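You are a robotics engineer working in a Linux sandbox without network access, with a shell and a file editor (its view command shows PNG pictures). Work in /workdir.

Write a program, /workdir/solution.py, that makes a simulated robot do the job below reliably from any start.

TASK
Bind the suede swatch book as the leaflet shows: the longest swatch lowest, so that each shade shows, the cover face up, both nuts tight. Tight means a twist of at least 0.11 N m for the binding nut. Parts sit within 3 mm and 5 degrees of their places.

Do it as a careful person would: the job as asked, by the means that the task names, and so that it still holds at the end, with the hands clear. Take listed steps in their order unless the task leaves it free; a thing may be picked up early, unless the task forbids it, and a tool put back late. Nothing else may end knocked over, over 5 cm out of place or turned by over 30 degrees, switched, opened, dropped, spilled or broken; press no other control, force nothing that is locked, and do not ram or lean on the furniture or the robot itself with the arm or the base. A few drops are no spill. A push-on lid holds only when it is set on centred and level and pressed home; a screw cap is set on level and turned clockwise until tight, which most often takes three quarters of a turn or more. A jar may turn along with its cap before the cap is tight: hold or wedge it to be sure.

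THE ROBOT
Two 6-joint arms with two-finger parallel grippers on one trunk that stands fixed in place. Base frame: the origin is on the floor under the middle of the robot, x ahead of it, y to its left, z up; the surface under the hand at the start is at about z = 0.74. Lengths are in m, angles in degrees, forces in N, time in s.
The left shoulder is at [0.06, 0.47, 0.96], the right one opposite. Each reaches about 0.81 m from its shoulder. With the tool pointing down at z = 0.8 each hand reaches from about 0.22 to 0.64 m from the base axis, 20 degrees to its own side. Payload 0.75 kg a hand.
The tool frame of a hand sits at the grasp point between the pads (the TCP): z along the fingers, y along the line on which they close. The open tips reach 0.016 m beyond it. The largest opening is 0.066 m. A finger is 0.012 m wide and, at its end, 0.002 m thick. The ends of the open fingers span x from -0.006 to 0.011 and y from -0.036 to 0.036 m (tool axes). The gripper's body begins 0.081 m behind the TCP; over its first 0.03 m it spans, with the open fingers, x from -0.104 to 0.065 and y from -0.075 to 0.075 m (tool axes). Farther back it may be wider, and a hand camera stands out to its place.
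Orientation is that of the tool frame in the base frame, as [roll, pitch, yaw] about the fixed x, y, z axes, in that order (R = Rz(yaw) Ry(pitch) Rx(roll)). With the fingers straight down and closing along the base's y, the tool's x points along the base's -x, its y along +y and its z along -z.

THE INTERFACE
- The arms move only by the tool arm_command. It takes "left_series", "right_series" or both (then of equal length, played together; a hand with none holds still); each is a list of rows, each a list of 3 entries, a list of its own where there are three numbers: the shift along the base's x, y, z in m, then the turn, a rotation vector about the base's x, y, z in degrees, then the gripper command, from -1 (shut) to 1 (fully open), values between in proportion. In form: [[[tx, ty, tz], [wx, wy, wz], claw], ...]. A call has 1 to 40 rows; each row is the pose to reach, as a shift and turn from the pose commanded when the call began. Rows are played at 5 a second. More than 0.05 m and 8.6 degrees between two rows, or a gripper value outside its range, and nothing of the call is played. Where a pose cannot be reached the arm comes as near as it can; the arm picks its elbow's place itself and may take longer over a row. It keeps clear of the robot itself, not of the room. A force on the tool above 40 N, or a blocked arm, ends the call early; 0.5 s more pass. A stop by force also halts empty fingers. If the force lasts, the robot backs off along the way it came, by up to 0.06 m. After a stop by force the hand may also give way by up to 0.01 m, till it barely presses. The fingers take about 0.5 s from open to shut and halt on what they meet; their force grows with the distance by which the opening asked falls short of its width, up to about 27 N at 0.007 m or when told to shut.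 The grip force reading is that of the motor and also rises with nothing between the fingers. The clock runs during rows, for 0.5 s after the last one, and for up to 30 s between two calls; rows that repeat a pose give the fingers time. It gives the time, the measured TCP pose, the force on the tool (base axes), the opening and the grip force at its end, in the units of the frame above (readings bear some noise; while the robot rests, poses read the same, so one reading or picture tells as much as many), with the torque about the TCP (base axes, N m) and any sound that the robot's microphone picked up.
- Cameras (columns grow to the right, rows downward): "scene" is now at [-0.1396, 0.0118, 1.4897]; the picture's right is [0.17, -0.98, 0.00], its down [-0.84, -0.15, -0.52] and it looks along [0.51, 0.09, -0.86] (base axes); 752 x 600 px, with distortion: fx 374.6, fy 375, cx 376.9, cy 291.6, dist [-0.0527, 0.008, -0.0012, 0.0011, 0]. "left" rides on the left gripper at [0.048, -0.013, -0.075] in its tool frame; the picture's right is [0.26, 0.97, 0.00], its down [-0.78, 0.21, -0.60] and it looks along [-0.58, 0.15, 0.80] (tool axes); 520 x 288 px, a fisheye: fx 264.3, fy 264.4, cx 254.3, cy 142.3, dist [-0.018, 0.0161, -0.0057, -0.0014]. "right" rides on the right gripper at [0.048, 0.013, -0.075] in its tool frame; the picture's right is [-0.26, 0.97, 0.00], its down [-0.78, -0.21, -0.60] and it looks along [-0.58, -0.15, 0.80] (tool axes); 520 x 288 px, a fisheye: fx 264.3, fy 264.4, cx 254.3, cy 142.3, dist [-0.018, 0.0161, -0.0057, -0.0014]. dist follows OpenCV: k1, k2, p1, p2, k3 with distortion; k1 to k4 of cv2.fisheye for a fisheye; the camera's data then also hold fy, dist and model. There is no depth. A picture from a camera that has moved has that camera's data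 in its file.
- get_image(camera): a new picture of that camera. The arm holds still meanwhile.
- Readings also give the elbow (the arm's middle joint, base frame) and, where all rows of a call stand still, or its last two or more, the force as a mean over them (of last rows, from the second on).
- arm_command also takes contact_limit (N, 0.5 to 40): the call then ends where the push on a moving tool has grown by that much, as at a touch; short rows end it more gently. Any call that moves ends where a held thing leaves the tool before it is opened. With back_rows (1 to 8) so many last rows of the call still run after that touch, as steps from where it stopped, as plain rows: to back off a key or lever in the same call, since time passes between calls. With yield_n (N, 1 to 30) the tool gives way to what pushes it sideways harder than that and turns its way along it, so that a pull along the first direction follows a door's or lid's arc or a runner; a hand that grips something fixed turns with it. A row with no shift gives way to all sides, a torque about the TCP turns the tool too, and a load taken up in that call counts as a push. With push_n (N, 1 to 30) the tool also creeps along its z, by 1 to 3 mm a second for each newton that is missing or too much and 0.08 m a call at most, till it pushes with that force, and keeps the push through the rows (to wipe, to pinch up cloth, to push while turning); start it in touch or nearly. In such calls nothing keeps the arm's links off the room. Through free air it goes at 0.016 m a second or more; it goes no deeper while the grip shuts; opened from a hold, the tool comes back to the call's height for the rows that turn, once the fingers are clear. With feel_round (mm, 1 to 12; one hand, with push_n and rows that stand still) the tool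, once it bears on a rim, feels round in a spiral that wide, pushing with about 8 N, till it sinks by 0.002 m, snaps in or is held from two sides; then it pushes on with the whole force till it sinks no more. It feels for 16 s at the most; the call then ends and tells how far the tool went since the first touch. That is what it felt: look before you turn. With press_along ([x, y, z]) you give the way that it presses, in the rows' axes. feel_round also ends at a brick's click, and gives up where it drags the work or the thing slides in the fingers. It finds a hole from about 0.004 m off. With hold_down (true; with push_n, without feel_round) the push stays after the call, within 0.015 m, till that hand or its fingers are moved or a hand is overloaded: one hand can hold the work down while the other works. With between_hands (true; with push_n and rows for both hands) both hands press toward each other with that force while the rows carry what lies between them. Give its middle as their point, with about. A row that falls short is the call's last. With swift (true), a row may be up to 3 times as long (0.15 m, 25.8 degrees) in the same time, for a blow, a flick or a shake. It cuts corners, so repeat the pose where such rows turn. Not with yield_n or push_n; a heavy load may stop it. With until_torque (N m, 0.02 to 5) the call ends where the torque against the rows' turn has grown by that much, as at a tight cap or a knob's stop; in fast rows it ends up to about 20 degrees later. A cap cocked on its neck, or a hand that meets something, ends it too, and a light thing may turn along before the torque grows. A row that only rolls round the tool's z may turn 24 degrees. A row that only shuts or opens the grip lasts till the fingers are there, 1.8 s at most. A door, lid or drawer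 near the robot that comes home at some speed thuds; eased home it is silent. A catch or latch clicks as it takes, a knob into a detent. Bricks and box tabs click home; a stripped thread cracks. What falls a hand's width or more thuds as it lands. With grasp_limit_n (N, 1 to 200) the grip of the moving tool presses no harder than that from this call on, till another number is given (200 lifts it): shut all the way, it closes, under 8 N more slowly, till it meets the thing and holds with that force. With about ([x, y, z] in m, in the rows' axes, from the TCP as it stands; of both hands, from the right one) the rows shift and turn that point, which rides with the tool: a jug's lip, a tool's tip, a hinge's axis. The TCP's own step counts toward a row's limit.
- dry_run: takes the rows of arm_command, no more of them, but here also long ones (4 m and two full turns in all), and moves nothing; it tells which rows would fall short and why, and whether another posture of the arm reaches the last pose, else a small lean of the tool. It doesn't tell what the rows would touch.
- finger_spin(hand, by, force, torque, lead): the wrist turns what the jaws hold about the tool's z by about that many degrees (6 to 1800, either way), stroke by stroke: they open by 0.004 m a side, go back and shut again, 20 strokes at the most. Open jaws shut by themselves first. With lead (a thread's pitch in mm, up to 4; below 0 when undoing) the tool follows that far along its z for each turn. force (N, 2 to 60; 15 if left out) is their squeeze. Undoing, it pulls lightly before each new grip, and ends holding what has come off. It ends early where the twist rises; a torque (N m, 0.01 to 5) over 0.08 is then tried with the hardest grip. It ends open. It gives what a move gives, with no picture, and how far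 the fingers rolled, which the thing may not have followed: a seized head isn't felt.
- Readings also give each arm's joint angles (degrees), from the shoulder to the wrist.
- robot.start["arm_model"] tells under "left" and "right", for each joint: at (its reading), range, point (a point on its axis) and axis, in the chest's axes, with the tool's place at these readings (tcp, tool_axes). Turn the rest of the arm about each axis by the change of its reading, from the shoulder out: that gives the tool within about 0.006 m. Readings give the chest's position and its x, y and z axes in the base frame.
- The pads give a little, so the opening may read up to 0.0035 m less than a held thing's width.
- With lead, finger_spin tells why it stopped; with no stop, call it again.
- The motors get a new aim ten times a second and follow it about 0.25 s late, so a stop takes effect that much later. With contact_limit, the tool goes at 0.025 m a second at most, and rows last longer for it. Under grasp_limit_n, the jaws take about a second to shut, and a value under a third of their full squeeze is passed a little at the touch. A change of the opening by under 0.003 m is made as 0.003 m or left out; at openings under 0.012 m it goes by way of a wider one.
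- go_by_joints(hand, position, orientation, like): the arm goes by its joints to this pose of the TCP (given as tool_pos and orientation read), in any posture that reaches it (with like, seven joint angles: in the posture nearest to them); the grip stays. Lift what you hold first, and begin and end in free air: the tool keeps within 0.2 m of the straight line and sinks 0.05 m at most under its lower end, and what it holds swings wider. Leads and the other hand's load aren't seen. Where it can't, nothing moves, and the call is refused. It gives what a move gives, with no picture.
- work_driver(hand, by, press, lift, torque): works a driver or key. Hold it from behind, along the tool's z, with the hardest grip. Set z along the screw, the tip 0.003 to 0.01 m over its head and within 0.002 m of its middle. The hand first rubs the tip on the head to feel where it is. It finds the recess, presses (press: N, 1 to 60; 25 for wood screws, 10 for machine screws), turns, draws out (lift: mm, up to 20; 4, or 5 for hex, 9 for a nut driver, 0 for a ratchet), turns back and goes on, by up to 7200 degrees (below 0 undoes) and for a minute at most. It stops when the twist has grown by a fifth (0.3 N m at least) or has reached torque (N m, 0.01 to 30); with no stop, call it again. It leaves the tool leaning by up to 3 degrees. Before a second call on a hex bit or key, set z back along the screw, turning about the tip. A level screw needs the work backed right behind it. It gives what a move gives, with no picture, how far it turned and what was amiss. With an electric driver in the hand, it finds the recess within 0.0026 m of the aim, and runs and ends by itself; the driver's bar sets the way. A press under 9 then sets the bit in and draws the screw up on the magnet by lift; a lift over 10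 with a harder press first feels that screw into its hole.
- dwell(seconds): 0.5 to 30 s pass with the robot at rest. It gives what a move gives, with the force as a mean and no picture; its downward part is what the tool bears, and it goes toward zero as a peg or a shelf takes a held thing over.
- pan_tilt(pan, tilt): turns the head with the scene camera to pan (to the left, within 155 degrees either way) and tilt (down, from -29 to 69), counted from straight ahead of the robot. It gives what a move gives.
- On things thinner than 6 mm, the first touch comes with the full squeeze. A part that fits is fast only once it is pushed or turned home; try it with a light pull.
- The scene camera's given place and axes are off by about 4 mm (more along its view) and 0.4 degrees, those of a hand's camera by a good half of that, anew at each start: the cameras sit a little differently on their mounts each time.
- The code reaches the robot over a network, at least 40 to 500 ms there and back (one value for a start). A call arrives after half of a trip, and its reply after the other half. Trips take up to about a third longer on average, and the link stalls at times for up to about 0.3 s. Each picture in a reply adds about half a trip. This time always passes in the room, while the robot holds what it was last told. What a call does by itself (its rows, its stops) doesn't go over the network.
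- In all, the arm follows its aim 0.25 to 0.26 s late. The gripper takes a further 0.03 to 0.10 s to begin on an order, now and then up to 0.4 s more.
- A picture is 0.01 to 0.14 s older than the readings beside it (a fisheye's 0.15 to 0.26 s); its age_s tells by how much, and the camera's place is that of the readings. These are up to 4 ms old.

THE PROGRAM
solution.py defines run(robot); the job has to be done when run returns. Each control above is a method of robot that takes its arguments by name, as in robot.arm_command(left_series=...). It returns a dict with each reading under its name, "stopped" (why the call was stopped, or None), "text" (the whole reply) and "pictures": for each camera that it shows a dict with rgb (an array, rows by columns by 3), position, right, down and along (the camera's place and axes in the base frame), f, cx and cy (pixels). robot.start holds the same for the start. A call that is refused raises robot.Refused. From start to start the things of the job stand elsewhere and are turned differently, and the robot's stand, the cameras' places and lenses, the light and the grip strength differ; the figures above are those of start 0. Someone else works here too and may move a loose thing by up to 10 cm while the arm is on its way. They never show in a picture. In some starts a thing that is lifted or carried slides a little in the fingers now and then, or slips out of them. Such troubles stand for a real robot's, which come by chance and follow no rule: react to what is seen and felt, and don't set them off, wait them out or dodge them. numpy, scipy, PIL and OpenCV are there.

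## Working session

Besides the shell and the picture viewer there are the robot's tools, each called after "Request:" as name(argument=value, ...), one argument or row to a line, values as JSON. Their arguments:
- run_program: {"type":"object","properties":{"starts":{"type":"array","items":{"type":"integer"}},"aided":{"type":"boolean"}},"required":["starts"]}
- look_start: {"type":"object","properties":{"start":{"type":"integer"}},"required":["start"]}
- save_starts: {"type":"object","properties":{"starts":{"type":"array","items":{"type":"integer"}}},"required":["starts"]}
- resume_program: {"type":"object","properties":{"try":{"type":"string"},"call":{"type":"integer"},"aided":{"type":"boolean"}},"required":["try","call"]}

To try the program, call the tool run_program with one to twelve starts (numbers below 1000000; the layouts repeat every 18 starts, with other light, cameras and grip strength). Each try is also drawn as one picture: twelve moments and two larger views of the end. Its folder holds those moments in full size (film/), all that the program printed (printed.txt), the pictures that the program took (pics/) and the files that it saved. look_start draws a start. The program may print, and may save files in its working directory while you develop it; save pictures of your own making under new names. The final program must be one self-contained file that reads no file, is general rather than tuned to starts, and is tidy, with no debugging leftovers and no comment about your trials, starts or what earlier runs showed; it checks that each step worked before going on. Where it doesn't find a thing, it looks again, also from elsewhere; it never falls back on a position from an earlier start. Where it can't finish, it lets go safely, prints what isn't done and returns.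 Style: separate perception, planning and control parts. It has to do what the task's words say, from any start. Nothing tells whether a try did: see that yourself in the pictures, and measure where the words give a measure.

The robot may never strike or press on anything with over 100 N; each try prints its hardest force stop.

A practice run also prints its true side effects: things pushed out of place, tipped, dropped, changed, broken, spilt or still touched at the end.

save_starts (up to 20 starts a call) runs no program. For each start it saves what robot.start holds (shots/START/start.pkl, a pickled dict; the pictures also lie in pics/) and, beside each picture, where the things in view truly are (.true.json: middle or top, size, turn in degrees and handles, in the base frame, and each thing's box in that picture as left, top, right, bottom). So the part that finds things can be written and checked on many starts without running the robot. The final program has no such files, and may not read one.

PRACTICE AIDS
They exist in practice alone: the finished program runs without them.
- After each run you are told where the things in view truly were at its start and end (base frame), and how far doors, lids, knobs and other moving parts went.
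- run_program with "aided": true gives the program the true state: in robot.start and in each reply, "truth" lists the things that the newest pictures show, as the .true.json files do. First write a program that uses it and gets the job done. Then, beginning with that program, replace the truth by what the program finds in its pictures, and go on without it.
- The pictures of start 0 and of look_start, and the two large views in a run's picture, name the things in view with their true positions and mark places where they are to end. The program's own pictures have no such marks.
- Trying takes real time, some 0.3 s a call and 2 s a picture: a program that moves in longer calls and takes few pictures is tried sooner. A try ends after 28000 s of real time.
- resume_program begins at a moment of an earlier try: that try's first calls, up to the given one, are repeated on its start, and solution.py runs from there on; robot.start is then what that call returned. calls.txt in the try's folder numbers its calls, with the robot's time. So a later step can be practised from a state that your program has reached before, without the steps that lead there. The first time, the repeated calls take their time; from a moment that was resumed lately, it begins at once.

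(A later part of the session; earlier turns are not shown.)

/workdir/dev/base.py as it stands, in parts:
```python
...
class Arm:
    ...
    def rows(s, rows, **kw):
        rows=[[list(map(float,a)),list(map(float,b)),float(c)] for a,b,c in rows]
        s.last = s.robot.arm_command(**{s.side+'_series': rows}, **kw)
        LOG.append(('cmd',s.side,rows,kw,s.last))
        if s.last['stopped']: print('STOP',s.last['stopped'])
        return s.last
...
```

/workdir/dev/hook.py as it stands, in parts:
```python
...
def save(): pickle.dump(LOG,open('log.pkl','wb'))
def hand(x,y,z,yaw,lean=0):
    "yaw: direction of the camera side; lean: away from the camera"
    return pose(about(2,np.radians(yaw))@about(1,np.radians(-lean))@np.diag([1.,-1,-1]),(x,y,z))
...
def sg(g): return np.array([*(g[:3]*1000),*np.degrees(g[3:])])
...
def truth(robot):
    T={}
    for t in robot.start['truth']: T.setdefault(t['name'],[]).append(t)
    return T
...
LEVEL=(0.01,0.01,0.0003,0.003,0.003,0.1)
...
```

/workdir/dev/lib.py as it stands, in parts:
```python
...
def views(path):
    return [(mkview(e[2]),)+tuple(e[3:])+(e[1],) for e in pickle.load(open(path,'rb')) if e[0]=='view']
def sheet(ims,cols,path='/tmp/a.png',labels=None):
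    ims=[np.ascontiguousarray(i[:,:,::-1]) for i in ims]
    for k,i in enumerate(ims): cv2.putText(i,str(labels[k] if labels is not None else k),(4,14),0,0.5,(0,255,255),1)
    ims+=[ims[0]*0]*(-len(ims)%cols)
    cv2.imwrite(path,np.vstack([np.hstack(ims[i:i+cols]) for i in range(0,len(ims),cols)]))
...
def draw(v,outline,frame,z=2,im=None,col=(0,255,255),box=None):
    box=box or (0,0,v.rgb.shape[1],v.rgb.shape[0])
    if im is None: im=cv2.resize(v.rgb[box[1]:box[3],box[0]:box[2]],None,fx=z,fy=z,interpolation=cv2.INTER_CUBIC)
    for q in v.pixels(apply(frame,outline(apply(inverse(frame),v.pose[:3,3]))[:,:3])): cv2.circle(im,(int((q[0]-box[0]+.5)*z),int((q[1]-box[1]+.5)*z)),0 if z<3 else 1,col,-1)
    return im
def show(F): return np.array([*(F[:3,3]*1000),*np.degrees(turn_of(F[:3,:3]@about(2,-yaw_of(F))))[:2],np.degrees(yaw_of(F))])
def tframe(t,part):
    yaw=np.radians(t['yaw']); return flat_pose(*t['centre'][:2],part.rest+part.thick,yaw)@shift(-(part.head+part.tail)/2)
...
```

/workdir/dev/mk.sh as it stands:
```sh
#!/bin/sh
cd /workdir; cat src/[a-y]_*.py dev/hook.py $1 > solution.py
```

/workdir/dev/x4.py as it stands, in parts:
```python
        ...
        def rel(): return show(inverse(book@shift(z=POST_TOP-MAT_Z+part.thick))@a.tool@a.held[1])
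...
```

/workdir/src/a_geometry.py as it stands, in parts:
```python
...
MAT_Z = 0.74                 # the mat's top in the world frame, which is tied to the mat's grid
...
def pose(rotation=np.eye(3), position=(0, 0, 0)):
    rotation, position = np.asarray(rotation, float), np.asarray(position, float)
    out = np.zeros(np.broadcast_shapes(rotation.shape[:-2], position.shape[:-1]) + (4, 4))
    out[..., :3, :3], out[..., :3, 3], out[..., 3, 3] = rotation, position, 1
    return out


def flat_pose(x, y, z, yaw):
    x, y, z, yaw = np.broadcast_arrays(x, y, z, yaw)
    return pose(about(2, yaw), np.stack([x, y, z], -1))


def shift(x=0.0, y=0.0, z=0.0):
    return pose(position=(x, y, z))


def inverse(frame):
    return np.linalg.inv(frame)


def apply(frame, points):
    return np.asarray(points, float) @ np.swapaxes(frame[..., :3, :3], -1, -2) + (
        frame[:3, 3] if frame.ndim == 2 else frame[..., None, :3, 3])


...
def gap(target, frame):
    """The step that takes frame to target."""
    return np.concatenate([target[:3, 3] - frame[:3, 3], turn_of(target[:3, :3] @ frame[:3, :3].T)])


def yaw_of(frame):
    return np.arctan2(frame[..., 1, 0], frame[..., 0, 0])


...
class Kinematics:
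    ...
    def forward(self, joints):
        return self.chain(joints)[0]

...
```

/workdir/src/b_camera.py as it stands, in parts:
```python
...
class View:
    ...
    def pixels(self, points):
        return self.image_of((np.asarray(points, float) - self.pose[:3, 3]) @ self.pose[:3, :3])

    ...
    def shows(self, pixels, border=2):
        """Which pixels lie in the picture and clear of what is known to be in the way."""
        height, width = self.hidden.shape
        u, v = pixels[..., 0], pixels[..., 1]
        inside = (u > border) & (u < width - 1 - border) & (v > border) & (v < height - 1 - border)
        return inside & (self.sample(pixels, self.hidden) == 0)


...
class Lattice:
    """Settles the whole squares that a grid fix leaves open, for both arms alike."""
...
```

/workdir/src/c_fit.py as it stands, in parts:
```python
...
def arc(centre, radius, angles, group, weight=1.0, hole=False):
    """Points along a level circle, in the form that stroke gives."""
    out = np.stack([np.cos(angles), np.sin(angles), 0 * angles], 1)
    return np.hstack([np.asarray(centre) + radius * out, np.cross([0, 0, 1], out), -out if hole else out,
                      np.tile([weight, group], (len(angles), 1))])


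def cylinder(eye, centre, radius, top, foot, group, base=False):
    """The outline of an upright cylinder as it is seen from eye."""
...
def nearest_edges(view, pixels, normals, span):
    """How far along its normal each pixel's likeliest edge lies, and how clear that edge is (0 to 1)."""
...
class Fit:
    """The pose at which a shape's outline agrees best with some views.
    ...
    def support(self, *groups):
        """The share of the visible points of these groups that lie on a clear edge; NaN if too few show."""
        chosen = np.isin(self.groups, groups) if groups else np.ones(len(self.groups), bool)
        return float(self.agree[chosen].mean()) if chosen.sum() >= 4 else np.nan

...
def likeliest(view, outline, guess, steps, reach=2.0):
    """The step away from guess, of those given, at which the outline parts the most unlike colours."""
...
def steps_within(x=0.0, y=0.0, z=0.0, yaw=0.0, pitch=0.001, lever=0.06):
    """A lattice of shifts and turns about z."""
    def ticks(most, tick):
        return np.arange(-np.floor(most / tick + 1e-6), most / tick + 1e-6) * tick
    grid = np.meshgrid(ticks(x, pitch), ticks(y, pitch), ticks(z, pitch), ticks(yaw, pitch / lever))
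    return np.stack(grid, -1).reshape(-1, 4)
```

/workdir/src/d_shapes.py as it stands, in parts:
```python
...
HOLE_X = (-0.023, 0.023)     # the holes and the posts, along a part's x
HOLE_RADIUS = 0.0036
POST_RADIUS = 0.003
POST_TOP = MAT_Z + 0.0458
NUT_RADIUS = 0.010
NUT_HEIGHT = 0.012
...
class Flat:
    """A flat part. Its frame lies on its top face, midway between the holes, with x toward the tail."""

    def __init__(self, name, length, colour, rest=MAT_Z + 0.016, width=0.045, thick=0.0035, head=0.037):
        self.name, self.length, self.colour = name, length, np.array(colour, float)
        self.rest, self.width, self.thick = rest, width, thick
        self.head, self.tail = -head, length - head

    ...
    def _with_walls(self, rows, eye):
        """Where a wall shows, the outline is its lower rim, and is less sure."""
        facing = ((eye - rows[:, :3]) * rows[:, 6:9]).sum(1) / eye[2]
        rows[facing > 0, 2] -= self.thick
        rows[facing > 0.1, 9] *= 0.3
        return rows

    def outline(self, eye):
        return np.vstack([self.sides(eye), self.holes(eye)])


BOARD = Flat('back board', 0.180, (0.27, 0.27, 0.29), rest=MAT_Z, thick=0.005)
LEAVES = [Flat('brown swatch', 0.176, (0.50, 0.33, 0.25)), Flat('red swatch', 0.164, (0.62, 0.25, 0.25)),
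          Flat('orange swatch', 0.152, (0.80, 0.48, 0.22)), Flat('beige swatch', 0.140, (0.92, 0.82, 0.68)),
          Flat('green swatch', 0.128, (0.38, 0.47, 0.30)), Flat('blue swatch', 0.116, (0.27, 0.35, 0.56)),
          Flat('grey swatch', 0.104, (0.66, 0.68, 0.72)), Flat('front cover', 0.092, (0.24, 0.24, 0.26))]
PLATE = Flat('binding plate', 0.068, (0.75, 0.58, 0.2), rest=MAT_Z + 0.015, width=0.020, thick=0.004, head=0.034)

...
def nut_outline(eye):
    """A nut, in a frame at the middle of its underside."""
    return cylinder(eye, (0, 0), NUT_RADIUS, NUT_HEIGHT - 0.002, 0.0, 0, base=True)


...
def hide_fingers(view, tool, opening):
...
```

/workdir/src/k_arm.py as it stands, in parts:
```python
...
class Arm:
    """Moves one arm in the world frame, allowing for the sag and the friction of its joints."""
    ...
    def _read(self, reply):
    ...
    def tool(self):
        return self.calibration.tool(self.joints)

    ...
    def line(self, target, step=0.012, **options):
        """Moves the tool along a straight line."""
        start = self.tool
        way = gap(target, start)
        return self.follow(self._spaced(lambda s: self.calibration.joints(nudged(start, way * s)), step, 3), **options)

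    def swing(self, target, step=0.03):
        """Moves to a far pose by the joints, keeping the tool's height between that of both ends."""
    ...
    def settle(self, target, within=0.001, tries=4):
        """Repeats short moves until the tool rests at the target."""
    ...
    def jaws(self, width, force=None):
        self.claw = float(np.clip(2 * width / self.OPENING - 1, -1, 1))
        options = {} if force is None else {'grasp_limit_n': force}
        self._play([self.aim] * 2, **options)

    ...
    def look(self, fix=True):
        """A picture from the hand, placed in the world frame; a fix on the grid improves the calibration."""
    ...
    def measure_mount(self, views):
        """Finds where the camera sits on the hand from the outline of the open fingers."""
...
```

View /tmp/a.png

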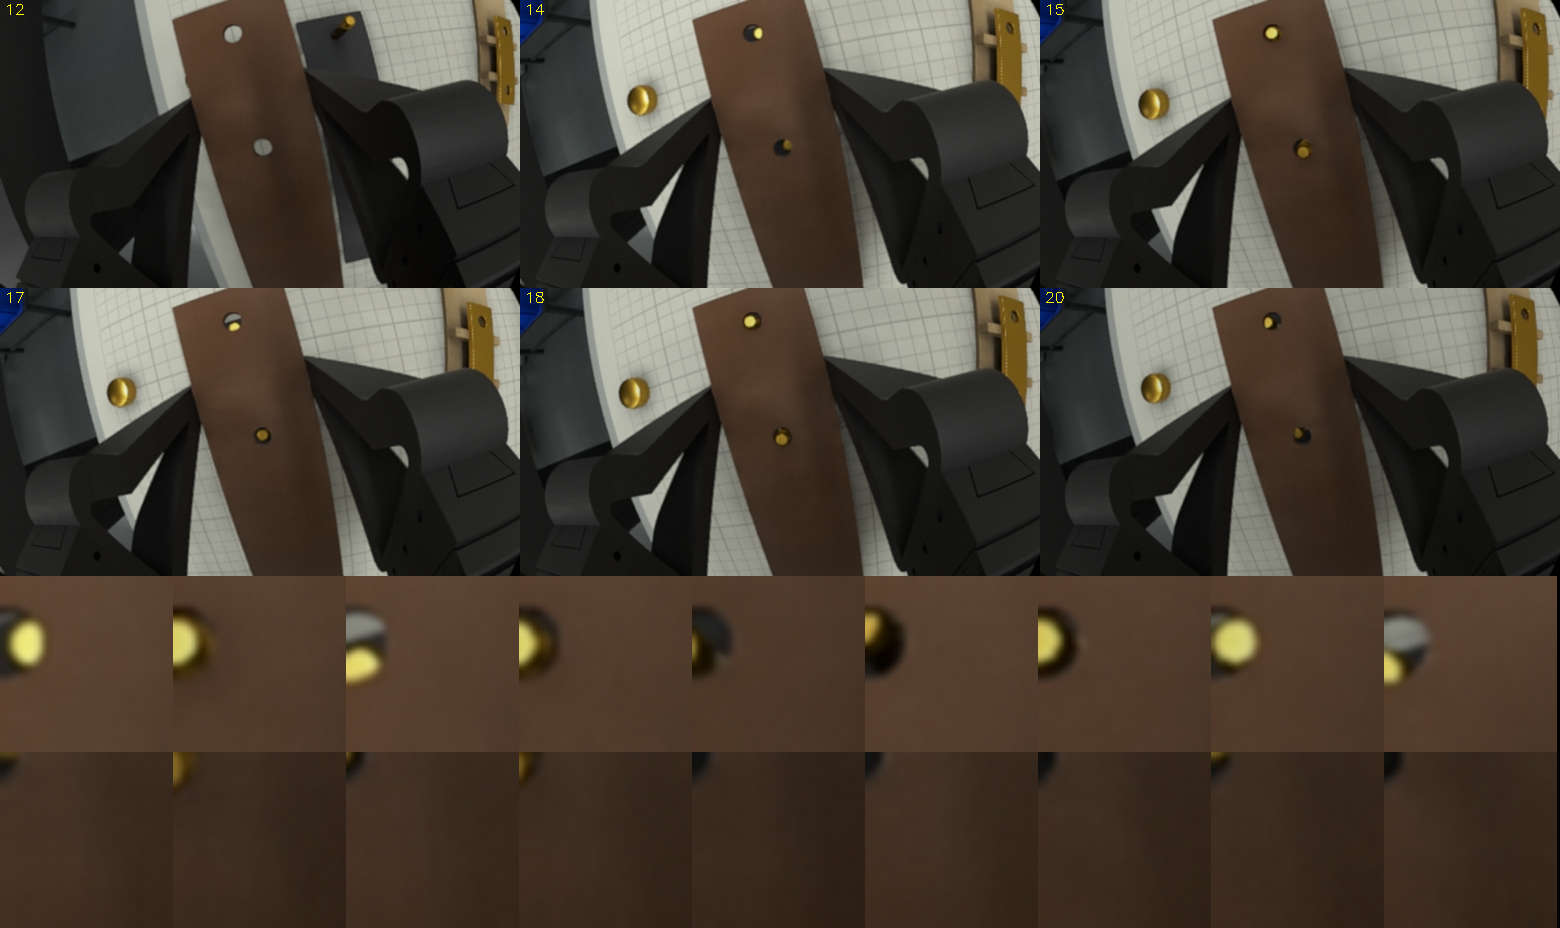

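```bash
cd /workdir && cat > dev/x5.py <<'E'
def run(robot):
    lat=Lattice(); L,R=Arm(robot,'left',lat),Arm(robot,'right',lat); T=truth(robot)
    try:
        R.swing(hand(.25,-.4,1.05,180)); a=L
        vs=[]
        for P in (hand(.36,.17,.88,180),hand(.40,.16,.86,-90,25),hand(.40,.18,.86,90,-10),hand(.36,.15,.86,180,-15),hand(.38,.09,.84,-90,30)):
            a.swing(P); vs.append(a.look())
            if len(vs)==3: print(a.measure_mount(vs),a.calibration.mean[6:9]*1000)
        g=likeliest(vs[-1],board_outline,shift(z=-.005)@tframe(T['back board'][0],BOARD),steps_within(.012,.012,0,.09))
        book=Fit(vs[-1:],board_outline,g,LEVEL).frame; book=flat_pose(*book[:2,3],MAT_Z,yaw_of(book)); print('book',show(book))
        N=shift(.29,.12,MAT_Z); G=hand(0,0,.0183,180); XY=(.01,.01,1e-4,1e-4,1e-4,1e-4)
        a.swing(shift(z=.05)@N@G); a.jaws(.04); a.line(shift(z=.025)@N@G); v=a.look()
        N=Fit([v],nut_outline,likeliest(v,nut_outline,N,steps_within(.012,.012)),XY).frame; print(show(N))
        a.line(N@G,step=.0015); a.settle(N@G); v=a.look(); f=Fit([v],nut_outline,N,XY); N=f.frame; print(show(N),f.support(0),f.support(1),f.support(2),sg(gap(N@G,a.tool)))
        a.jaws(0,15); held=inverse(a.tool)@N
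        def inhand():
            nonlocal held
            v=a.look(); f=Fit([v],nut_outline,a.tool@held,(.003,.003,.001,.01,.01,1e-4)); held=inverse(a.tool)@f.frame
            print('held',held[:3,3]*1000,'rel post',(f.frame[:3,3]-post)*1000,f.support(0),f.support(2),a.width,a.force)
        post=apply(book,[HOLE_X[0],0,POST_TOP-MAT_Z])
        inhand(); a.line(shift(z=.07)@a.tool); inhand()
        over=lambda h: shift(*post)@shift(z=h)@pose(G[:3,:3])@shift(*-held[:3,3])
        a.line(over(.022)); inhand(); a.line(over(.005),step=.0015); a.settle(over(.004)); inhand()
        a.line(over(-.004),step=.0015); inhand(); a.line(over(-.009),step=.0015); inhand()
        a.jaws(.035); inhand()
        for i in range(2):
            r=robot.finger_spin(hand='left',by=360,force=10,torque=.15,lead=1.0); print(r['text'][r['text'].find('head pan'):][:900],r['stopped']); a._read(r); inhand()
    finally: save()
E
dev/mk.sh dev/x5.py
```

```text
(no output)
```

Request:
run_program(
  starts=[3],
  aided=true,
)

```text
start 3: the program ran to its end; ended at 70 s after 42 calls; force stops 0; side effects: none; picture: runs/015_start3/film.png
truly, at the start (base frame, m): back board middle [0.382, 0.05, 0.763], turned -90.0 degrees; brown swatch middle [0.477, -0.129, 0.758], turned -85.0 degrees; red swatch middle [0.393, 0.288, 0.758], turned -92.0 degrees; orange swatch middle [0.327, -0.143, 0.758], turned -85.0 degrees; beige swatch middle [0.543, 0.284, 0.758], turned -92.0 degrees; green swatch middle [0.318, 0.29, 0.758], turned -92.0 degrees; blue swatch middle [0.552, -0.122, 0.758], turned -85.0 degrees; grey swatch middle [0.468, 0.286, 0.758], turned -92.0 degrees; front cover middle [0.402, -0.136, 0.758], turned -85.0 degrees; binding plate middle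 [0.52, 0.091, 0.757], turned -103.0 degrees; binding nut middle [0.396, 0.402, 0.746], turned 162.0 degrees; binding nut middle [0.29, 0.12, 0.746], turned -153.0 degrees; swatch rack middle [0.44, -0.133, 0.748], turned -85.0 degrees; swatch rack middle [0.43, 0.287, 0.748], turned -92.0 degrees; plate rest middle [0.52, 0.091, 0.747], turned -103.0 degrees; swatch book leaflet middle [0.672, 0.062, 0.885], turned -91.0 degrees
truly, at the end (base frame, m): back board middle [0.382, 0.049, 0.763], turned -90.0 degrees; brown swatch middle [0.477, -0.129, 0.758], turned -85.0 degrees; red swatch middle [0.393, 0.288, 0.758], turned -92.0 degrees; orange swatch middle [0.327, -0.143, 0.758], turned -85.0 degrees; beige swatch middle [0.543, 0.284, 0.758], turned -92.0 degrees; green swatch middle [0.318, 0.29, 0.758], turned -92.0 degrees; blue swatch middle [0.552, -0.122, 0.758], turned -85.0 degrees; grey swatch middle [0.468, 0.286, 0.758], turned -92.0 degrees; front cover middle [0.402, -0.136, 0.758], turned -85.0 degrees; binding nut middle [0.396, 0.402, 0.746], turned 162.0 degrees; binding nut middle [0.37, 0.107, 0.752], turned 92.0 degrees; plate rest middle [0.52, 0.091, 0.747], turned -103.0 degrees; swatch rack middle [0.43, 0.287, 0.748], turned -92.0 degrees; swatch rack middle [0.44, -0.133, 0.748], turned -85.0 degrees; swatch book leaflet middle [0.672, 0.062, 0.885], turned -91.0 degrees; brass letter middle [0.392, 0.502, 0.763], turned -90.0 degrees
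True [ 0.59 -0.48  0.24]
book [383.93 102.67 740.00   0.00   0.00 -89.55]
[292.62 120.25 739.99   0.00  -0.00   0.00]
[ 292.76  119.99  739.99    0.00    0.00    0.00] 0.17766348790290132 0.5124914834709504 0.6392427155423279 [-1.10  1.70 -1.37  0.40  0.17  0.22]
held [  0.20   0.76  23.22] rel post [-90.18  -6.47 -49.24] 0.724219374283722 0.6959586236782362 0.018 [ 3.30 -3.90  0.40]
held [-0.28  0.93 24.16] rel post [-89.20  -5.47  18.94] 0.9230193195396726 0.8789249536099218 0.018 [-1.00  0.10 -4.50]
held [-0.10  0.84 23.93] rel post [-0.03  0.44 20.85] 0.9318225417040292 0.7737452299509382 0.018 [-5.60  4.70  0.40]
held [-0.22  0.88 24.11] rel post [-0.71  0.28  3.43] 0.9269208076380726 0.801932209672615 0.018 [-1.40  0.70  1.20]
held [-0.30  0.90 24.21] rel post [-0.68  1.25 -3.99] 0.9386333310710852 0.7655052573210865 0.018 [-1.60  1.30  1.60]
held [-0.24  0.95 23.99] rel post [ 0.43 -0.73 -4.36] 0.9045338302015814 0.7813553592764522 0.018 [-2.50  4.10  9.40]
held [-0.88  1.98 23.93] rel post [ 0.26  0.92 -4.25] 0.206577944034093 0.1544416090755055 0.0351 [-1.60  2.70  0.30]
head pan, tilt: [16.5, 62.7]
fingers rolled: 0.0
strokes: 0
stopped: the jaws are shut, and hold nothing the jaws are shut, and hold nothing
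held [  0.20   0.36  24.03] rel post [-0.70 -1.92 -2.41] nan 0.1597586452293459 0.0 [-0.40 -0.30  1.70]
head pan, tilt: [16.5, 62.7]
fingers rolled: 0.0
strokes: 0
stopped: the jaws are shut, and hold nothing the jaws are shut, and hold nothing
held [  0.25   0.29  24.05] rel post [-0.75 -1.98 -2.55] nan 0.17088262083813968 0.0 [-0.50  0.30  1.30]
```

```bash
cd /workdir/dev && cat > vw.py <<'E'
from lib import *
# vw.py run cols idx...
d=sorted(glob.glob('/workdir/runs/%s*/log.pkl'%sys.argv[1]))[-1]; V=views(d); idx=[int(x) for x in sys.argv[3:]]; print(d,len(V))
sheet([V[i][0].rgb for i in idx],int(sys.argv[2]),labels=[i%len(V) for i in idx])
E
python vw.py 015 3 -11 -10 -9 -8 -7 -6 -5 -4 -3 -2 -1
```

```text
/workdir/runs/015_start3/log.pkl 16
```

View /tmp/a.png

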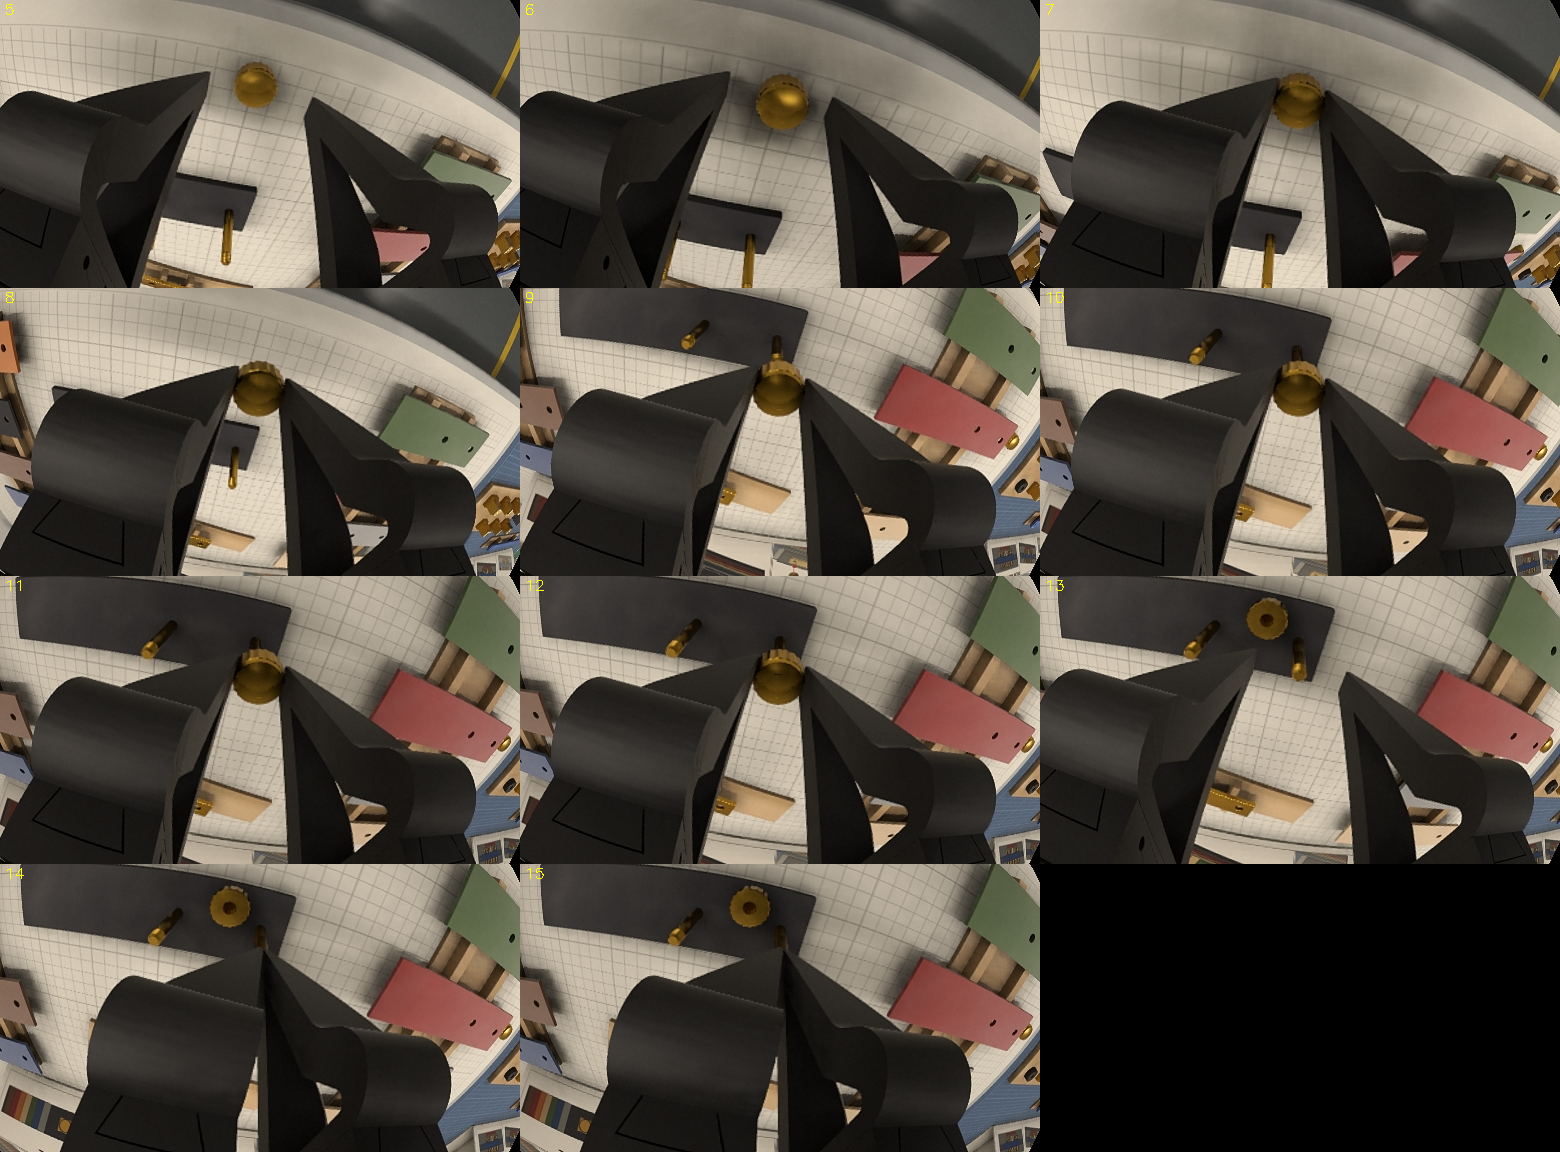

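```bash
cd /workdir/dev && cat > t19.py <<'E'
from lib import *
V=views('/workdir/runs/015_start3/log.pkl'); W=views('/workdir/runs/007_start3/log.pkl'); X=views('/workdir/runs/014_start3/log.pkl')
N=shift(.2927,.1201,MAT_Z); ims=[]
def c(v,P,h=36,z=4,o=None):
    p=v.pixels(P); box=tuple(int(x) for x in (p[0]-h,p[1]-h,p[0]+h,p[1]+h)); im=cv2.resize(cv2.getRectSubPix(v.rgb,(2*h,2*h),(box[0]+h-.5,box[1]+h-.5)),None,fx=z,fy=z,interpolation=cv2.INTER_CUBIC)
    im=(255*(im/255.)**0.7).astype(np.uint8)
    if o is not None: draw(v,nut_outline,o,z,im,box=box)
    return im
P=apply(N,[0,0,.006])
for v in (V[5][0],V[6][0],V[7][0],W[31][0],W[33][0],W[35][0],W[7][0],X[15][0],W[25][0]): ims.append(c(v,P,o=N))
for i in (8,9,10): ims.append(c(V[i][0],apply(V[i][1],[0,0,.015])))
for i in (13,14): ims.append(c(V[i][0],np.array([.372,.107,.752])))
ims.append(c(V[13][0],np.array([.384,.1257,.782])))
sheet(ims,5)
E
python t19.py
```

```text
(no output)
```

View /tmp/a.png

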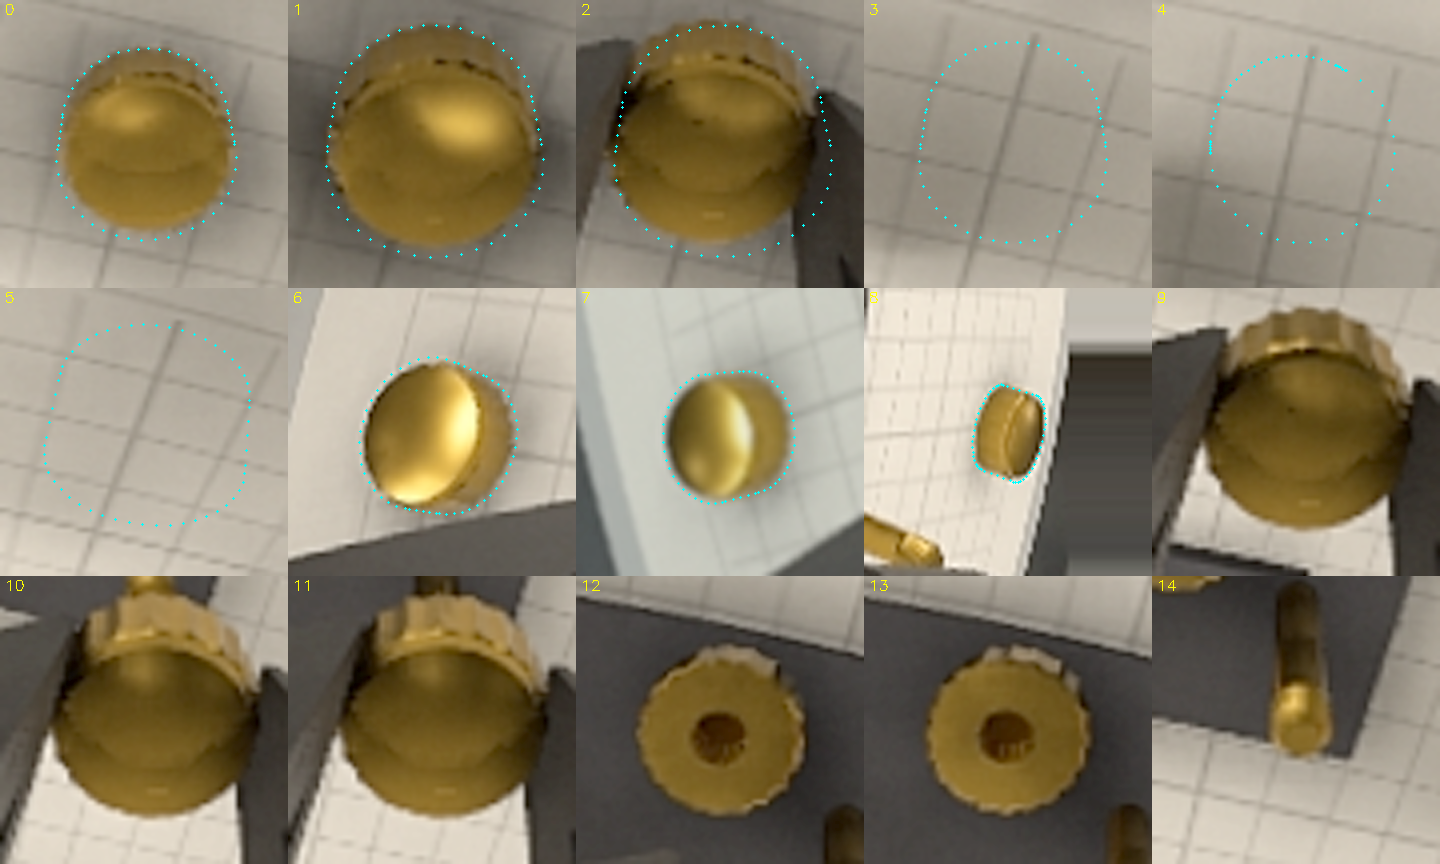

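```bash
cd /workdir/dev && cat > t20.py <<'E'
from lib import *
from scipy.optimize import least_squares
V=views('/workdir/runs/015_start3/log.pkl'); W=views('/workdir/runs/007_start3/log.pkl'); X=views('/workdir/runs/014_start3/log.pkl')
for e in W: hide_fingers(e[0],e[1],e[2])
def shape_fit(vs,make,p0,sd,gamma=1.0,spans=(4,3,2,2),pr=True):
    "make(p,eye)->rows in the world; same row count for nearby p"
    p=np.array(p0,float)
    for span in spans:
        A=[];b=[];w=[]
        for v in vs:
            if gamma!=1: v=copy.copy(v); v.smooth=255*(v.smooth/255)**gamma
            eye=v.pose[:3,3]; rows=make(p,eye); px=v.pixels(rows[:,:3]); ok=v.shows(px,span+1)
            if ok.sum()<10: continue
            n=(v.pixels(rows[:,:3]+1e-5*rows[:,3:6])-px)[:,::-1]*[1,-1]; n/=np.linalg.norm(n,axis=1,keepdims=True)
            m,c=nearest_edges(v,px,n,span)
            J=np.stack([((v.pixels(make(p+1e-7*e,eye)[:,:3])-px)*n).sum(1)/1e-7 for e in np.eye(len(p))],1)
            A.append(J[ok]);b.append(m[ok]);w.append((c*rows[:,9])[ok])
        A=np.vstack(A);b=np.concatenate(b);w=np.concatenate(w); d=np.zeros(len(p))
        for s in (span,span/2,span/4,span/4):
            t=w/(1+((b-A@d)/s)**2)**2/.25; C=np.linalg.inv((A.T*t)@A+np.diag(1/np.array(sd)**2)); d=C@((A.T*t)@b-(p-p0)/np.array(sd)**2)
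        p=p+d
    if pr: print(p*1000,'+-',np.sqrt(np.diag(C))*1000,len(b),np.median(abs(b-A@d)).round(2))
    return p
def nut(p,eye):
    x,y,r0,r1,h1=p; c=np.array([x,y]); toward=np.arctan2(eye[1]-y,eye[0]-x)
    return np.vstack([arc((x,y,MAT_Z),r0,toward+np.linspace(-1.2,1.2,20),0),arc((x,y,MAT_Z+h1),r1,toward+np.pi+np.linspace(-1.3,1.3,20),0)])
vs=[e[0] for e in V[:7]]+[e[0] for e in W[:30:2]]+[X[i][0] for i in (0,4,13,14,15)]
vs=[v for v in vs if v.fixed]
for g in (1,2.2): shape_fit(vs,nut,[.2927,.1201,.0095,.009,.010],[.002]*5,g)
def flat(part,yaw0):
    def make(p,eye):
        x,y,z,yaw,w,head,tail,hr,hx=p; F=flat_pose(x,y,z,yaw+yaw0); e=apply(inverse(F),eye); rows=part.outline(e)
        g=rows[:,10]; rows[g<2,1]*=w/part.width; rows[g==2,0]=-head; rows[g==3,0]=tail
        for k,s in ((4,-1),(5,1)): rows[g==k,:2]=[s*hx,0]-rows[g==k,6:8]*hr
        rows[:,:3]=apply(F,rows[:,:3]); rows[:,3:6]=rows[:,3:6]@F[:3,:3].T; return rows
    return make
for g in (1,2.2):
    print('gamma',g)
    p=LEAVES[1]; shape_fit([W[i][0] for i in (29,31,33,37,39,41,43)],flat(p,np.radians(-91.66)),[.3961,.3333,.7595,0,.045,.037,p.tail,.0036,.023],[.002]*3+[.01]+[.002]*5,g)
    p=LEAVES[0]; shape_fit([X[i][0] for i in (0,1,2,3,4,5,6,7)],flat(p,np.radians(-84.7)),[.4742,-.0782,.7595,0,.045,.037,p.tail,.0036,.023],[.002]*3+[.01]+[.002]*5,g)
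    p=PLATE; shape_fit([W[i][0] for i in (1,3,17,19,21,23,24,25,27)]+[X[i][0] for i in (1,2,4)],flat(p,np.radians(-103.5)),[.5215,.0908,.759,0,.02,.034,.034,.0036,.023],[.002]*3+[.01]+[.002]*5,g)
E
python t20.py
```

```text
[ 292.33  120.02    9.58    9.15    9.89] +- [ 0.03  0.03  0.03  0.07  0.12] 614 0.13
[ 292.34  120.06    9.79    9.28   10.05] +- [ 0.03  0.03  0.03  0.07  0.12] 613 0.1
gamma 1
[ 396.07  333.25  759.31    0.03   44.79   36.99  126.67    3.54   23.11] +- [ 0.02  0.07  0.07  0.35  0.04  0.08  0.09  0.05  0.08] 795 0.14
[474.13 -78.13 759.00  -0.04  44.85  36.82 139.07   3.41  23.07] +- [ 0.02  0.06  0.07  0.34  0.04  0.07  0.12  0.04  0.07] 1081 0.2
[ 521.33   90.75  758.97    2.89   18.86   33.50   33.45    3.84   22.98] +- [ 0.02  0.04  0.05  0.86  0.04  0.06  0.06  0.03  0.05] 1025 0.22
gamma 2.2
[396.07 333.29 759.29  -0.07  45.05  37.07 126.92   3.59  23.00] +- [ 0.02  0.07  0.07  0.37  0.04  0.07  0.09  0.05  0.08] 795 0.16
[474.12 -78.21 758.96  -0.36  45.12  37.09 139.39   3.46  23.04] +- [ 0.02  0.07  0.07  0.37  0.05  0.08  0.12  0.05  0.07] 1080 0.19
[ 521.33   90.72  759.30    2.91   18.61   33.34   33.31    3.99   22.94] +- [ 0.02  0.04  0.05  0.83  0.04  0.06  0.05  0.03  0.05] 1024 0.26
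```

```bash
cd /workdir && python - <<'E'
s=open('src/d_shapes.py').read()
s=s.replace("HOLE_RADIUS = 0.0036","HOLE_RADIUS = 0.0035").replace("NUT_RADIUS = 0.010","NUT_RADIUS = 0.0096")
s=s.replace("""    return cylinder(eye, (0, 0), NUT_RADIUS, NUT_HEIGHT - 0.002, 0.0, 0, base=True)
""","""    toward = np.arctan2(eye[1], eye[0])
    half = np.arccos(min(1.0, NUT_RADIUS / np.hypot(eye[0], eye[1])))
    dome = arc((0, 0, NUT_HEIGHT - 0.002), NUT_RADIUS - 0.0004, toward + np.linspace(half, 2 * np.pi - half, 24), 0)
    return np.vstack([dome, arc((0, 0, 0), NUT_RADIUS, toward + np.linspace(-half, half, int(14 * half)), 1)])
""")
s=s.replace("thick=0.0035, head=0.037):","thick=0.0035, head=0.037, bevel=0.0):")
s=s.replace("self.rest, self.width, self.thick = rest, width, thick","self.rest, self.width, self.thick, self.bevel = rest, width, thick, bevel")
s=s.replace("        rows[facing > 0, 2] -= self.thick\n","        rows[:, :3] -= self.bevel * rows[:, 6:9] * (facing <= 0.1)[:, None]\n        rows[facing > 0.1 * bool(self.bevel), 2] -= self.thick\n")
s=s.replace("PLATE = Flat('binding plate', 0.068, (0.75, 0.58, 0.2), rest=MAT_Z + 0.015, width=0.020, thick=0.004, head=0.034)","PLATE = Flat('binding plate', 0.068, (0.75, 0.58, 0.2), rest=MAT_Z + 0.015, width=0.020, thick=0.004, head=0.034,\n             bevel=0.0005)")
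open('src/d_shapes.py','w').write(s)
s=open('dev/x5.py').read()
i=s.index("        a.line(over(.022))")
s=s[:i].replace("(.003,.003,.001,.01,.01,1e-4)","(.003,.003,.0003,.01,.01,1e-4)").replace("f.support(2)","f.support(1)")+'''        def rel(): return (apply(a.tool,held[:3,3])-post)*1000
        fix=np.zeros(3)
        for k in range(8):
            a.line(shift(*fix)@over(.022)); a.line(shift(*fix)@over(.003),step=.0015); r0=rel()
            if np.hypot(*r0[:2])>.9: fix[:2]-=.0005*r0[:2]; print('again',r0); continue
            a.line(shift(*fix)@over(-.005),step=.0015); r1=rel(); a.line(shift(*fix)@over(-.010),step=.0015); print(r0,r1,rel(),a.force)
            if rel()[2]<-1.5: break
        inhand()
        for i in range(3):
            r=robot.finger_spin(hand='left',by=180,force=12,torque=.15,lead=1.0); print(r['text'][r['text'].find('head pan'):][:900]); a._read(r); inhand(); print(np.degrees(a.joints),r['time'])
    finally: save()
'''
open('dev/x5.py','w').write(s)
E
dev/mk.sh dev/x5.py
```

```text
(no output)
```

Request:
run_program(
  starts=[3],
  aided=true,
)

```text
start 3: the program ran to its end; ended at 230 s after 48 calls; force stops 0; side effects: sb back is still touched; sb nut1 is still touched; picture: runs/016_start3/film.png
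truly, at the start (base frame, m): back board middle [0.382, 0.05, 0.763], turned -90.0 degrees; brown swatch middle [0.477, -0.129, 0.758], turned -85.0 degrees; red swatch middle [0.393, 0.288, 0.758], turned -92.0 degrees; orange swatch middle [0.327, -0.143, 0.758], turned -85.0 degrees; beige swatch middle [0.543, 0.284, 0.758], turned -92.0 degrees; green swatch middle [0.318, 0.29, 0.758], turned -92.0 degrees; blue swatch middle [0.552, -0.122, 0.758], turned -85.0 degrees; grey swatch middle [0.468, 0.286, 0.758], turned -92.0 degrees; front cover middle [0.402, -0.136, 0.758], turned -85.0 degrees; binding plate middle [0.52, 0.091, 0.757], turned -103.0 degrees; binding nut middle [0.396, 0.402, 0.746], turned 162.0 degrees; binding nut middle [0.29, 0.12, 0.746], turned -153.0 degrees; swatch rack middle [0.44, -0.133, 0.748], turned -85.0 degrees; swatch rack middle [0.43, 0.287, 0.748], turned -92.0 degrees; plate rest middle [0.52, 0.091, 0.747], turned -103.0 degrees; swatch book leaflet middle [0.672, 0.062, 0.885], turned -91.0 degrees
truly, at the end (base frame, m): back board middle [0.389, 0.048, 0.765], turned -88.0 degrees; brown swatch middle [0.477, -0.129, 0.758], turned -85.0 degrees; red swatch middle [0.393, 0.288, 0.758], turned -92.0 degrees; orange swatch middle [0.327, -0.143, 0.758], turned -85.0 degrees; beige swatch middle [0.543, 0.284, 0.758], turned -92.0 degrees; green swatch middle [0.318, 0.29, 0.758], turned -92.0 degrees; blue swatch middle [0.552, -0.122, 0.758], turned -85.0 degrees; grey swatch middle [0.468, 0.286, 0.758], turned -92.0 degrees; front cover middle [0.402, -0.136, 0.758], turned -85.0 degrees; binding plate middle [0.52, 0.091, 0.757], turned -103.0 degrees; binding nut middle [0.396, 0.402, 0.746], turned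 162.0 degrees; binding nut middle [0.384, 0.124, 0.791], turned 25.0 degrees; plate rest middle [0.52, 0.091, 0.747], turned -103.0 degrees; swatch rack middle [0.43, 0.287, 0.748], turned -92.0 degrees; swatch rack middle [0.44, -0.133, 0.748], turned -85.0 degrees; swatch book leaflet middle [0.672, 0.062, 0.885], turned -91.0 degrees
True [ 0.61 -0.48  0.24]
book [383.90 102.66 740.00   0.00   0.00 -89.51]
[ 292.26  119.89  740.00    0.00    0.00    0.00]
[292.30 119.96 739.99   0.00  -0.00  -0.00] 0.7218550838258225 0.682899986281635 0.682899986281635 [-1.36  1.72 -0.68  0.42  0.22  0.11]
held [  1.05   0.16  19.36] rel post [-91.01  -7.21 -45.92] 0.7522509886678524 0.7119745112116777 0.018 [ 2.90 -5.10  0.40]
held [  1.08   0.15  19.31] rel post [-90.13  -7.33  23.33] 0.9383348830457142 0.8156312630599435 0.018 [ 0.10  0.40 -4.30]
again [ 1.01 -1.07  3.16]
again [-1.78  1.18  1.21]
again [ 1.17 -0.72  3.76]
again [ 0.18 -1.69  3.55]
again [-0.99  0.05  2.36]
[ 0.66  0.22  3.46] [ 2.32 -1.15 -2.55] [ 2.56 -1.31 -3.47] [  0.20   0.80  10.10]
held [  1.01   0.27  18.99] rel post [ 2.57 -1.49 -3.23] 0.8649812370524327 0.7163617713068878 0.018 [  0.20   0.80  10.10]
head pan, tilt: [16.5, 62.7]
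fingers rolled: 180.0
strokes: 2
held [  1.07   0.58  18.95] rel post [ -1.06   0.81 -10.39] 0.18171443808209828 0.1356744673091563 0.0291 [-0.30 -1.60  1.10]
[  47.46   35.88   89.53   -0.82   54.08 -130.29] 92.2
head pan, tilt: [16.5, 62.7]
fingers rolled: 2.0
strokes: 2
stopped: the grip shut on nothing
held [  1.09   0.69  18.95] rel post [ -3.95  -0.32 -35.78] 0.3406231693665063 0.07323437149540762 0.0117 [-1.60  1.90  3.40]
[  49.60   39.75   88.12   -5.77   53.56 -174.83] 159.0
head pan, tilt: [16.5, 62.7]
fingers rolled: 2.0
strokes: 2
stopped: the grip shut on nothing
held [-1.70  1.49 18.92] rel post [ -7.94  -1.76 -42.34] 0.3491400092332877 0.13737537525287954 0.0351 [ 1.70 -2.00  5.10]
[  51.76   41.39   86.78  -10.33   54.56 -174.96] 230.1
```

```bash
cd /workdir/dev && python vw.py 016 2 -4 -3 -2 -1; tail -n 14 ../runs/016_start3/calls.txt
```

```text
/workdir/runs/016_start3/log.pkl 13
35 69.9 s arm_command
36 71.2 s arm_command
37 74.6 s arm_command
38 75.9 s arm_command
39 79.6 s arm_command
40 81.7 s arm_command
41 83.7 s arm_command
42 83.9 s get_image
43 92.2 s finger_spin
44 92.4 s get_image
45 159.0 s finger_spin
46 159.2 s get_image
47 230.1 s finger_spin
48 230.2 s get_image
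```

View /tmp/a.png

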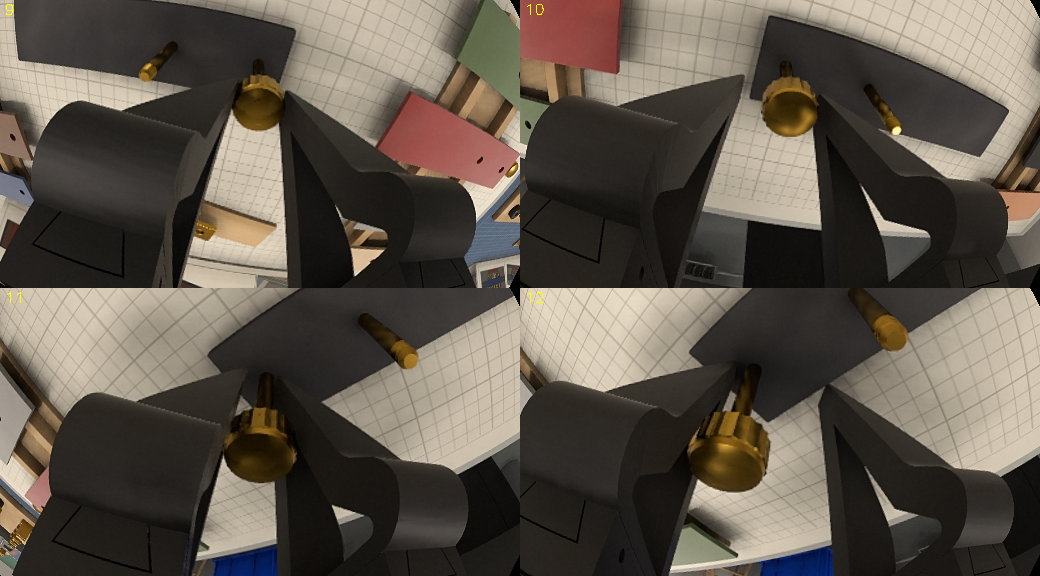

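```bash
cd /workdir && cat > dev/x3.py <<'E'
def run(robot):
    lat=Lattice(); a=Arm(robot,'right',lat); rad=np.array([.8,.6,0]); tan=np.array([-.6,.8,0]); Z=np.array([0,0,1.])
    def go(t,n,rest=0,**k):
        rows=[[list(t*(i+1)/n),[0,0,0],1] for i in range(n)]
        a._read(robot.arm_command(right_series=rows+rows[-1:]*rest,**k))
    for reach in (.48,.56):
        a.swing(hand(.06+reach*.8,-.47+reach*.6,.83,180))
        for name,d,n,rest,k in (('v13',.02*Z,13,0,{}),('v4',.02*Z,4,0,{}),('v1',.02*Z,1,0,{}),('v4rest',.02*Z,4,4,{}),('diag-in',.02*Z-.012*rad,8,0,{}),('diag-out',.02*Z+.012*rad,8,0,{}),('limit',.02*Z,4,0,{'contact_limit':30})):
            P=[];Q=[]
            for i in range(9):
                go(d+.006*Z,2); go(-.006*Z,1); go(-d,n,rest,**k); P.append(a.kin.forward(a.joints)[:3,3]); Q.append(a.joints)
            P=(np.array(P[1:])-a.kin.forward(a.aim)[:3,3])@np.array([rad,tan,Z]).T*1000; Q=np.degrees(a.aim-np.array(Q[1:]))
            print(reach,name,'mean',P.mean(0),'sd',P.std(0),'lag',Q.mean(0),'sd',Q.std(0))
E
dev/mk.sh dev/x3.py
```

```text
(no output)
```

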